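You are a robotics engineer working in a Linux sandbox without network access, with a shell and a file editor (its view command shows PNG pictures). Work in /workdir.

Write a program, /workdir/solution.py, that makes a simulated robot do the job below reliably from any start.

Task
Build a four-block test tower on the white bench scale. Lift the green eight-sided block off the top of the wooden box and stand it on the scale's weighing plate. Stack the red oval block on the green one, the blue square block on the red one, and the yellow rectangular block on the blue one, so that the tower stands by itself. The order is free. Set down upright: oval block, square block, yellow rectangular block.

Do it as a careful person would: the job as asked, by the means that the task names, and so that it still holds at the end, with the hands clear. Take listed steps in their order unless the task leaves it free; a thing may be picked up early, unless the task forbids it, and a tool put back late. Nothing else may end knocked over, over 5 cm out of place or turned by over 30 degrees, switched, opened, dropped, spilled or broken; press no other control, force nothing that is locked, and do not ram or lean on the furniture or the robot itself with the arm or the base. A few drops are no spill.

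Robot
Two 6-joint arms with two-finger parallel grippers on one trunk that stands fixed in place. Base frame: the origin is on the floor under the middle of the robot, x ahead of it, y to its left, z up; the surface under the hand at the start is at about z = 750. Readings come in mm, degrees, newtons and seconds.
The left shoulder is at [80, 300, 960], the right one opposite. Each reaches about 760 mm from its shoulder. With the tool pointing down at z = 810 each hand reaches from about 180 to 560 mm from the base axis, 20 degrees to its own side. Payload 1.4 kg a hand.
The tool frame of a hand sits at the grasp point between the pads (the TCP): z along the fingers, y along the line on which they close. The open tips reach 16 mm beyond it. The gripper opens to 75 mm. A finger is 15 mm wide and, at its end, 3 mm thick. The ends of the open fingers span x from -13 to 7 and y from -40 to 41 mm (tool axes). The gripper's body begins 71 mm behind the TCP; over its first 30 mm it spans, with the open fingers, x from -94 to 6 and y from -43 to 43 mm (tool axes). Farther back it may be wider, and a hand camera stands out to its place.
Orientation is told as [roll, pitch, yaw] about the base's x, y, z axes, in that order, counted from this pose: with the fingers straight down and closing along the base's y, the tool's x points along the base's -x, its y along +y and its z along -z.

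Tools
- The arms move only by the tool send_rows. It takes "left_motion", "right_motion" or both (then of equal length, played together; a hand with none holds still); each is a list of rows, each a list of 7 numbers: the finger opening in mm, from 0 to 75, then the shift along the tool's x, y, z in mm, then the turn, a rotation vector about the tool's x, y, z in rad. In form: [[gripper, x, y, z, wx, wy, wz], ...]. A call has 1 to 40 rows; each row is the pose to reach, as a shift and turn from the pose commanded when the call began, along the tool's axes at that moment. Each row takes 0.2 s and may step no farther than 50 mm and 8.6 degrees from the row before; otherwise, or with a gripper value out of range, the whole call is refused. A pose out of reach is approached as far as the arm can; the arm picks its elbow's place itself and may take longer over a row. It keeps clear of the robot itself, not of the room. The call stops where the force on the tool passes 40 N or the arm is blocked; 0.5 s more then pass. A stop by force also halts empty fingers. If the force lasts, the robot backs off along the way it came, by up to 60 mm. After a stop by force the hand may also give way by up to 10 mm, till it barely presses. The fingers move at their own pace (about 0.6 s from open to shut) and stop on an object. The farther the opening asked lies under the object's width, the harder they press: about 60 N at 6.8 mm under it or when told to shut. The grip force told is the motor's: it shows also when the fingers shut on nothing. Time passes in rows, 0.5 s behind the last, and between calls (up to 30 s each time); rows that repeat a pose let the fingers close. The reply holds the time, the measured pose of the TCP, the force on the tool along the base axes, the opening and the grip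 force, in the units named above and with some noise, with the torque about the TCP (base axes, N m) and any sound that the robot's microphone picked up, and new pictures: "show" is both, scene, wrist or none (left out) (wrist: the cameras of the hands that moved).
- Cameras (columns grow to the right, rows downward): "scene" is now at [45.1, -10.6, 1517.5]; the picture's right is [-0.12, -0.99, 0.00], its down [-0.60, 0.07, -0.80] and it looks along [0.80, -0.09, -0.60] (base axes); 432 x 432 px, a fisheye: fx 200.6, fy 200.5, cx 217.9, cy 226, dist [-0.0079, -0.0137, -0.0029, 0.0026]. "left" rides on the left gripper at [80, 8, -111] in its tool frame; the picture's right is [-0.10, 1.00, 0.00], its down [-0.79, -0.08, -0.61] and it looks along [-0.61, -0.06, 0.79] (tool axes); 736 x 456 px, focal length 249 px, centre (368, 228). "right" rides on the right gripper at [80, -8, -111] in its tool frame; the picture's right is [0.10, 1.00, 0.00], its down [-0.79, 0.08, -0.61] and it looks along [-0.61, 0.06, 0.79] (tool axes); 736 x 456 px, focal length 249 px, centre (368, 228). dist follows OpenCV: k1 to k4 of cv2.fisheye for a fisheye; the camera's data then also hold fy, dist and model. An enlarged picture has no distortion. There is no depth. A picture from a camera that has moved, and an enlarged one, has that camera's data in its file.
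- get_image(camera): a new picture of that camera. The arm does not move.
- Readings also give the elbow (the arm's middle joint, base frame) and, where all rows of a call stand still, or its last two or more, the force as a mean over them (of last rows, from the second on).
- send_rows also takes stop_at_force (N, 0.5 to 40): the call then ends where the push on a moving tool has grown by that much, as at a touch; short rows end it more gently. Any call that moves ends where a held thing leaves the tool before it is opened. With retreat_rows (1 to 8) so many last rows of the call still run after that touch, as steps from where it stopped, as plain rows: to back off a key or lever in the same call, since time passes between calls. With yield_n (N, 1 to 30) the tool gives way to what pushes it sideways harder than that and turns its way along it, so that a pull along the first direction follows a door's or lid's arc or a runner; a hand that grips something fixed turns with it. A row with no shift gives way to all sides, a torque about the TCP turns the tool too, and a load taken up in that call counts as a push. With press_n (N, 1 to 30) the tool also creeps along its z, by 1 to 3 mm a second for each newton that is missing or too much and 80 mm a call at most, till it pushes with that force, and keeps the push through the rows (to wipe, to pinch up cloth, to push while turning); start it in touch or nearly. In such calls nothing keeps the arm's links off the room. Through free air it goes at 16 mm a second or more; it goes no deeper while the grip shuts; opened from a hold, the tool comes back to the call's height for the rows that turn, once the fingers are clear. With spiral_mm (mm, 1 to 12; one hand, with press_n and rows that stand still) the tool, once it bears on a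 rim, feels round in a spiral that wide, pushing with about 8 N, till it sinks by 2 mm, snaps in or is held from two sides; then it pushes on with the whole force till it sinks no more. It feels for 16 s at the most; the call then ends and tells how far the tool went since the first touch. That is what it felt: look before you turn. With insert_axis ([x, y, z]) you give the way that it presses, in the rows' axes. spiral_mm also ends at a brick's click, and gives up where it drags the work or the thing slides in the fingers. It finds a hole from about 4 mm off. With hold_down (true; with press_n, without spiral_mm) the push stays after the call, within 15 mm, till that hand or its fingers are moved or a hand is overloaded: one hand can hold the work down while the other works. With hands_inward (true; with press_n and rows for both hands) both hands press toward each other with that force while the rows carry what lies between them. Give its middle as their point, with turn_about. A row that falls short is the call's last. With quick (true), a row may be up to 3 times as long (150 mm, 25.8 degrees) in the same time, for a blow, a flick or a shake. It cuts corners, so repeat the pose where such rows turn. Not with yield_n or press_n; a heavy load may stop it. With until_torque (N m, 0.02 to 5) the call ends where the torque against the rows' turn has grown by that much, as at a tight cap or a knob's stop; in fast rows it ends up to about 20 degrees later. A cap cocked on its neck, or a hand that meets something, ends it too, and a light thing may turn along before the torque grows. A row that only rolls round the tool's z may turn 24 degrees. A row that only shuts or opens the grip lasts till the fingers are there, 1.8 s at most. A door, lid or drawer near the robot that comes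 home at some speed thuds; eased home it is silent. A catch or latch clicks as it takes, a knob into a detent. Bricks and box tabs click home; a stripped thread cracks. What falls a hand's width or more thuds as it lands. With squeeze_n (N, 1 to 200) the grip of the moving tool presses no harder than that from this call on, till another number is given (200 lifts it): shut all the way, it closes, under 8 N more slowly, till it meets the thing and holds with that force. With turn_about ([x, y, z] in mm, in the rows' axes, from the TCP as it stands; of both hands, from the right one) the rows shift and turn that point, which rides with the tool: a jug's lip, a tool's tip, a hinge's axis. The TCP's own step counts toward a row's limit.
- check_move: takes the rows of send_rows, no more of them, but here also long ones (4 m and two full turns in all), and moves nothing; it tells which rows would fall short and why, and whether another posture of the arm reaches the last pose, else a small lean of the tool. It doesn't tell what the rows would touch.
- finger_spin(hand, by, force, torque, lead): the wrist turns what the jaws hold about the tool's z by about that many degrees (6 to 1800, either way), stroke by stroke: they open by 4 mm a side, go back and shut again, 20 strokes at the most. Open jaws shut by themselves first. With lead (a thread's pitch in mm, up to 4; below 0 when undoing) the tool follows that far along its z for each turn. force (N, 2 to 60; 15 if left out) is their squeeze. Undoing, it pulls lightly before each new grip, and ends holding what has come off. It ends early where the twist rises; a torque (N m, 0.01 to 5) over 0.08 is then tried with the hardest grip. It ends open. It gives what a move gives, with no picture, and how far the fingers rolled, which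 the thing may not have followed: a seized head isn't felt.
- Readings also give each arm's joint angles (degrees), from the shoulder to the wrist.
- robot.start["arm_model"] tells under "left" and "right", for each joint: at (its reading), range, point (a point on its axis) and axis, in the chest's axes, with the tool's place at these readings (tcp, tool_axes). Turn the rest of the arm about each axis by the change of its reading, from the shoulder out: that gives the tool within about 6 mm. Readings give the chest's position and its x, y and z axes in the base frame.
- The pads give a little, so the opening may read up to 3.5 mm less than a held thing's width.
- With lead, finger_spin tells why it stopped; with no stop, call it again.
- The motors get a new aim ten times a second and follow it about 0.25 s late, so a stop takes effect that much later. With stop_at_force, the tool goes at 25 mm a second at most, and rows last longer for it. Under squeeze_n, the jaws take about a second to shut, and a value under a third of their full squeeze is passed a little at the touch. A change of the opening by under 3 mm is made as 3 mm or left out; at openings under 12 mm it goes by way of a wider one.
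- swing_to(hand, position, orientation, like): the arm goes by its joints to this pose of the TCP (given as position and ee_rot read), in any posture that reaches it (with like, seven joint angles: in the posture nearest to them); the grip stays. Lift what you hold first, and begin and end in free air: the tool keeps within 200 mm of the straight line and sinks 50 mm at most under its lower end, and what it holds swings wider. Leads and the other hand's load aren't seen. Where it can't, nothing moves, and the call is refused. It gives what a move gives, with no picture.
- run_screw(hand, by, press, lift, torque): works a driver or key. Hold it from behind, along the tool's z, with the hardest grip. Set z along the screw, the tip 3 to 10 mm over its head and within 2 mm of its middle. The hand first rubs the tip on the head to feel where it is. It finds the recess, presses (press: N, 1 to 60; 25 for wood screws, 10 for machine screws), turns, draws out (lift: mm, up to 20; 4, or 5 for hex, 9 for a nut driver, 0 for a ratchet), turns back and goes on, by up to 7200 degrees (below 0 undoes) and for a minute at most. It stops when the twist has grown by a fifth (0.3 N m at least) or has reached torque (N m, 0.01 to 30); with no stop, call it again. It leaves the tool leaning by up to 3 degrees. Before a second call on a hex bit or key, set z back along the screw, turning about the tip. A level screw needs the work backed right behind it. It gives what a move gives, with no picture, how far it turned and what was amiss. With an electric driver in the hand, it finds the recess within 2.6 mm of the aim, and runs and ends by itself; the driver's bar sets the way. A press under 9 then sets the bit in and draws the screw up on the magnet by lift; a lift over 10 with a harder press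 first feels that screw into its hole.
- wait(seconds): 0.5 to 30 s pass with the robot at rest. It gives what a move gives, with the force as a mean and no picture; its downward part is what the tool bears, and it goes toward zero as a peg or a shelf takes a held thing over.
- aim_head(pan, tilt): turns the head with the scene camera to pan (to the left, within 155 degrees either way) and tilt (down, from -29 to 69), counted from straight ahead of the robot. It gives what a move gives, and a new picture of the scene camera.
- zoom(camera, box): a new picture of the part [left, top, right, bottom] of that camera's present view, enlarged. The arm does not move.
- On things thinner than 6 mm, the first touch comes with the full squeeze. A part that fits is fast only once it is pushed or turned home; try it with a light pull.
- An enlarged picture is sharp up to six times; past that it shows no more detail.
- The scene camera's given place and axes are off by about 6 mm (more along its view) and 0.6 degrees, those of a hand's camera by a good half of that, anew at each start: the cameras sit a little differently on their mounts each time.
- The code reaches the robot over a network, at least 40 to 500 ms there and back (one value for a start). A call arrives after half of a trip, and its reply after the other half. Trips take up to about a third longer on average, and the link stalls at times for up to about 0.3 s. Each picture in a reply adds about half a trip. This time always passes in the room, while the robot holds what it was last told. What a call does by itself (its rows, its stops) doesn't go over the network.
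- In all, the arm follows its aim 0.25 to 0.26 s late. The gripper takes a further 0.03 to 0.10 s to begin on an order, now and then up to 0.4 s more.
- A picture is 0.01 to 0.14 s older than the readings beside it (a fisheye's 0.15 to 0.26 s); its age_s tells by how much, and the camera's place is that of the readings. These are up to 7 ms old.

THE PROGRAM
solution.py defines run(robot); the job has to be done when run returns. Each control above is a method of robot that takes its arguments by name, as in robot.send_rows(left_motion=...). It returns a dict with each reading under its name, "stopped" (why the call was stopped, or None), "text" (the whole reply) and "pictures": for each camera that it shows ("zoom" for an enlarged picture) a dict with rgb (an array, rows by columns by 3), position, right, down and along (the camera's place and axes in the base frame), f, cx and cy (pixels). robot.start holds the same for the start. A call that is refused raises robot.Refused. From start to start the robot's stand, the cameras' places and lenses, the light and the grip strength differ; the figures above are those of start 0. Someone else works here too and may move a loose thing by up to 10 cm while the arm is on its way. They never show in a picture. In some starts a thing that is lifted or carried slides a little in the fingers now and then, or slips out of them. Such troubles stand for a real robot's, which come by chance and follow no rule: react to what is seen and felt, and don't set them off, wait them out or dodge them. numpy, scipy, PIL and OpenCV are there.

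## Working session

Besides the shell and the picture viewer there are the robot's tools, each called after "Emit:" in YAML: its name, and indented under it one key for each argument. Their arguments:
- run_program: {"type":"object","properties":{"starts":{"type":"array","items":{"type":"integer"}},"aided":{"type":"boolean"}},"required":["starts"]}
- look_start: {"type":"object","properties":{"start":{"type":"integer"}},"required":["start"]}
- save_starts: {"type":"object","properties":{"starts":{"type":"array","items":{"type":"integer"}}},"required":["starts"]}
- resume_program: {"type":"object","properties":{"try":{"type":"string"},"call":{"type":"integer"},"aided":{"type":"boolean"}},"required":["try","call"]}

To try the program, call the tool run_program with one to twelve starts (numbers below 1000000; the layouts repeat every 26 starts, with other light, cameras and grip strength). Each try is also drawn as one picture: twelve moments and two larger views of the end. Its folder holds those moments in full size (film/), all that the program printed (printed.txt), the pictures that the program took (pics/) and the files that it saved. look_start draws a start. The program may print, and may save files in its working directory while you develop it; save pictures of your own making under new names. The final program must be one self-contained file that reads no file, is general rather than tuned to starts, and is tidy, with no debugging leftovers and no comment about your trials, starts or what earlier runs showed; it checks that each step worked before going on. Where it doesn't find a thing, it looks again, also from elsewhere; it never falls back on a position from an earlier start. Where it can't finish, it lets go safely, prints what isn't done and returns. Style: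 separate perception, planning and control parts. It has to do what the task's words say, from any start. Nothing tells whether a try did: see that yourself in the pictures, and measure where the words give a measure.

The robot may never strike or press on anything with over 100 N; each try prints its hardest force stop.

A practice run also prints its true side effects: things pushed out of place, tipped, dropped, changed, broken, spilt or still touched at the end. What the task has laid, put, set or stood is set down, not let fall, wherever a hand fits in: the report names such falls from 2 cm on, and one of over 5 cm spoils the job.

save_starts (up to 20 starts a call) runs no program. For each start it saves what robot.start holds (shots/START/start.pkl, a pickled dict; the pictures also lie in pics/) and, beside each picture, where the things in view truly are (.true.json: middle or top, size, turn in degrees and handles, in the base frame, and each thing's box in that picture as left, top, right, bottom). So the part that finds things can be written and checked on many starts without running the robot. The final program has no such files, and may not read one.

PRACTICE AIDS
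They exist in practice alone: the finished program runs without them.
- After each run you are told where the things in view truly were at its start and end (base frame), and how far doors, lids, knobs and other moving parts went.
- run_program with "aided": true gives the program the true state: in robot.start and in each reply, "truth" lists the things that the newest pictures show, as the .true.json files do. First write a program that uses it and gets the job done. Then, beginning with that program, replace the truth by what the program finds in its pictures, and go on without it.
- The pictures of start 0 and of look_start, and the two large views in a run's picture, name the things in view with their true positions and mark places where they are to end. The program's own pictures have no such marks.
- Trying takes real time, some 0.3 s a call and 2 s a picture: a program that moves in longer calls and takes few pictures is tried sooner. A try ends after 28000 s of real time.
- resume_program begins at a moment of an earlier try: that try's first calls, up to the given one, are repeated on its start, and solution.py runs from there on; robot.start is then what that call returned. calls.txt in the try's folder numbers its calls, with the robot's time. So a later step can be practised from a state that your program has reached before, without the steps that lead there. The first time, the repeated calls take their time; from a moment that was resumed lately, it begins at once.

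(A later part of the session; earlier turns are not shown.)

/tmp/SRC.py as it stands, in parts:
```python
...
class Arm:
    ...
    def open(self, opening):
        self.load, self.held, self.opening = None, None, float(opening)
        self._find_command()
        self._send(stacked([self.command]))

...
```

```bash
cd /workdir && for d in runs/018_*/; do echo "== $d"; tail -n 3 $d/printed.txt; ls $d/pics | grep png | tail -n 1; done; ls runs/018_start2606
python3 - <<'E'
import glob
from PIL import Image, ImageDraw
ds=sorted(glob.glob('runs/018_*'))
M=Image.new('RGB',(4*420,3*420))
for i,d in enumerate(ds):
    z=sorted(glob.glob(d+'/pics/*zoom*.png'))
    im=Image.open(z[-1]).convert('RGB'); im.thumbnail((420,420))
    ImageDraw.Draw(im).text((4,4),d.split('/')[-1],fill=(255,0,255))
    M.paste(im,((i%4)*420,(i//4)*420))
M.save('ends_018.png')
E
```

```text
== runs/018_start124814/
The tower stands: green, red, blue and yellow on the scale.
223_zoom.png
== runs/018_start15610/
The tower stands: green, red, blue and yellow on the scale.
225_zoom.png
== runs/018_start249615/
The tower stands: green, red, blue and yellow on the scale.
236_zoom.png
== runs/018_start2606/
The tower stands: green, red, blue and yellow on the scale.
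242_zoom.png
== runs/018_start31211/
The tower stands: green, red, blue and yellow on the scale.
239_zoom.png
== runs/018_start374417/
The tower stands: green, red, blue and yellow on the scale.
248_zoom.png
== runs/018_start499218/
The tower stands: green, red, blue and yellow on the scale.
248_zoom.png
== runs/018_start624021/
The tower stands: green, red, blue and yellow on the scale.
245_zoom.png
== runs/018_start62412/
The tower stands: green, red, blue and yellow on the scale.
247_zoom.png
== runs/018_start748823/
The tower stands: green, red, blue and yellow on the scale.
248_zoom.png
== runs/018_start7807/
The tower stands: green, red, blue and yellow on the scale.
253_zoom.png
== runs/018_start873624/
The tower stands: green, red, blue and yellow on the scale.
227_zoom.png
calls.txt
film
film.png
pics
printed.txt
solution.py
```

View /workdir/ends_018.png

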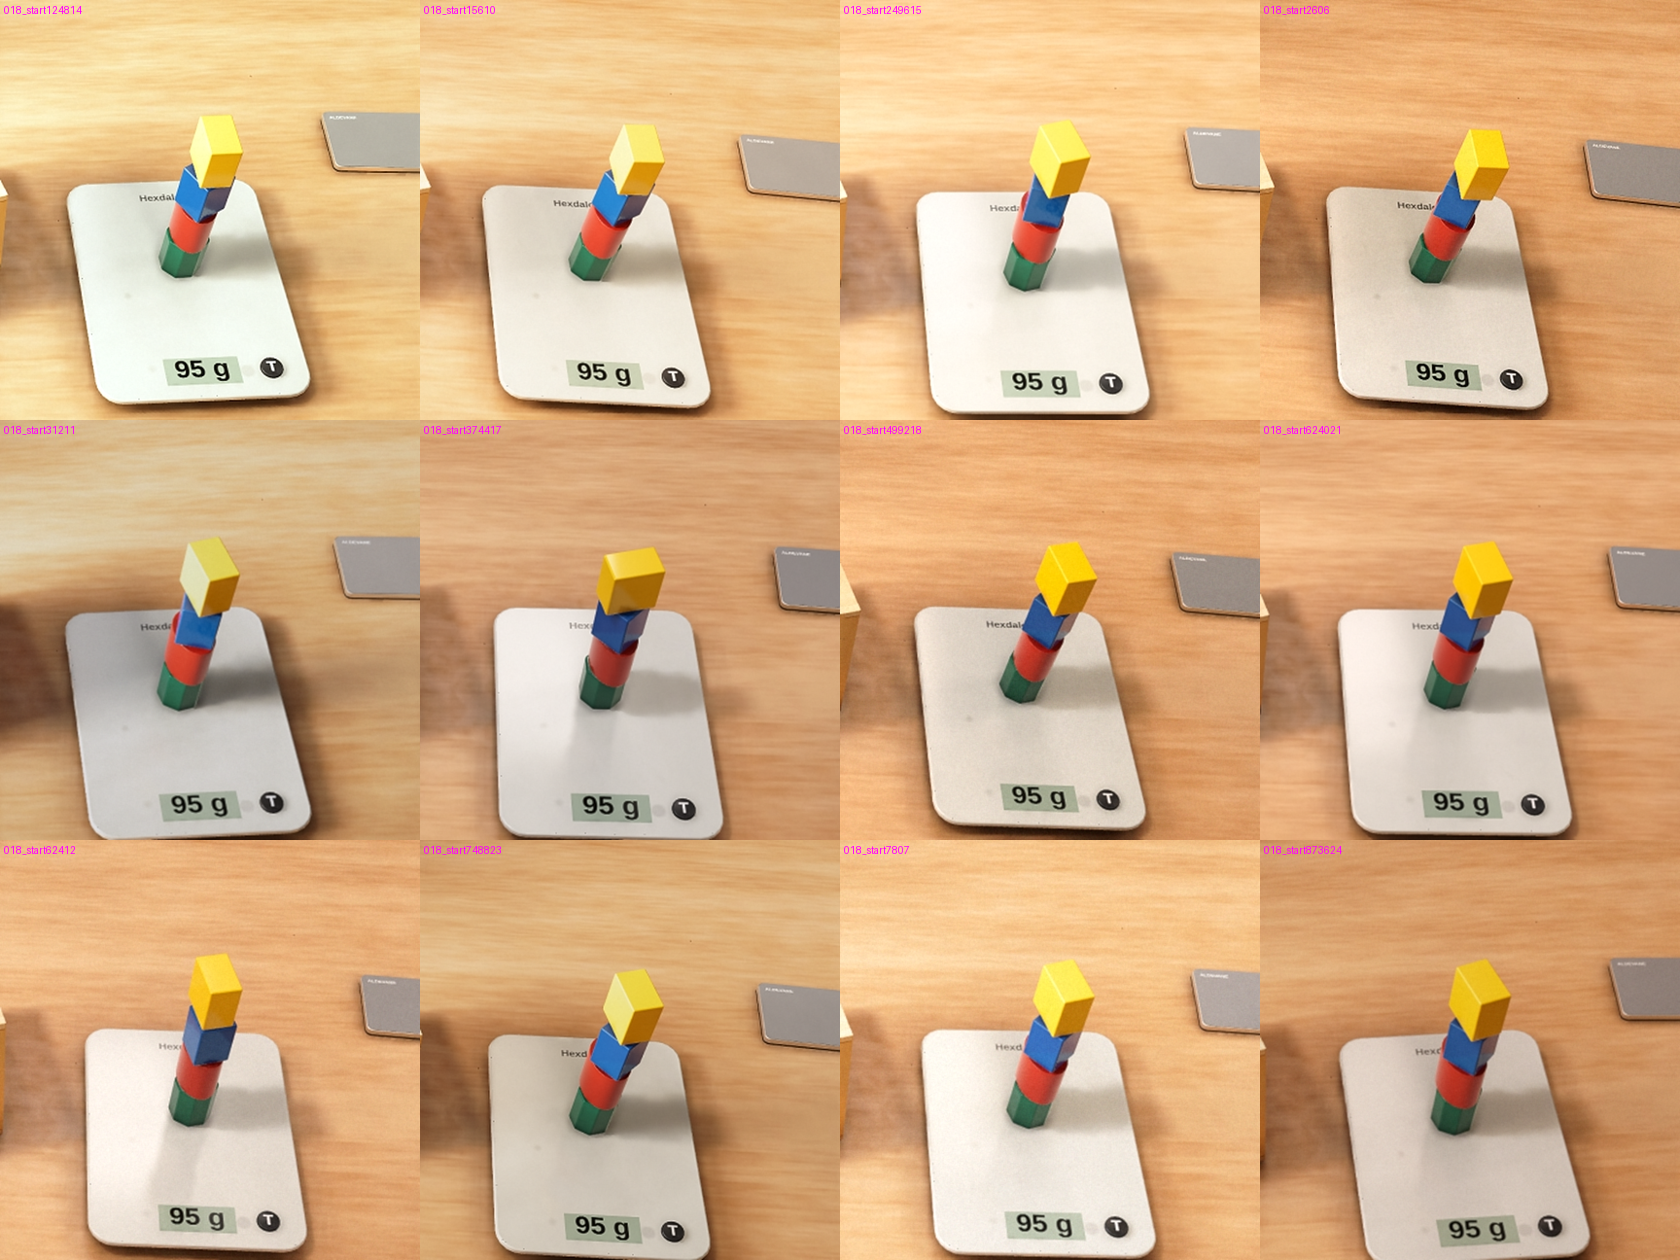

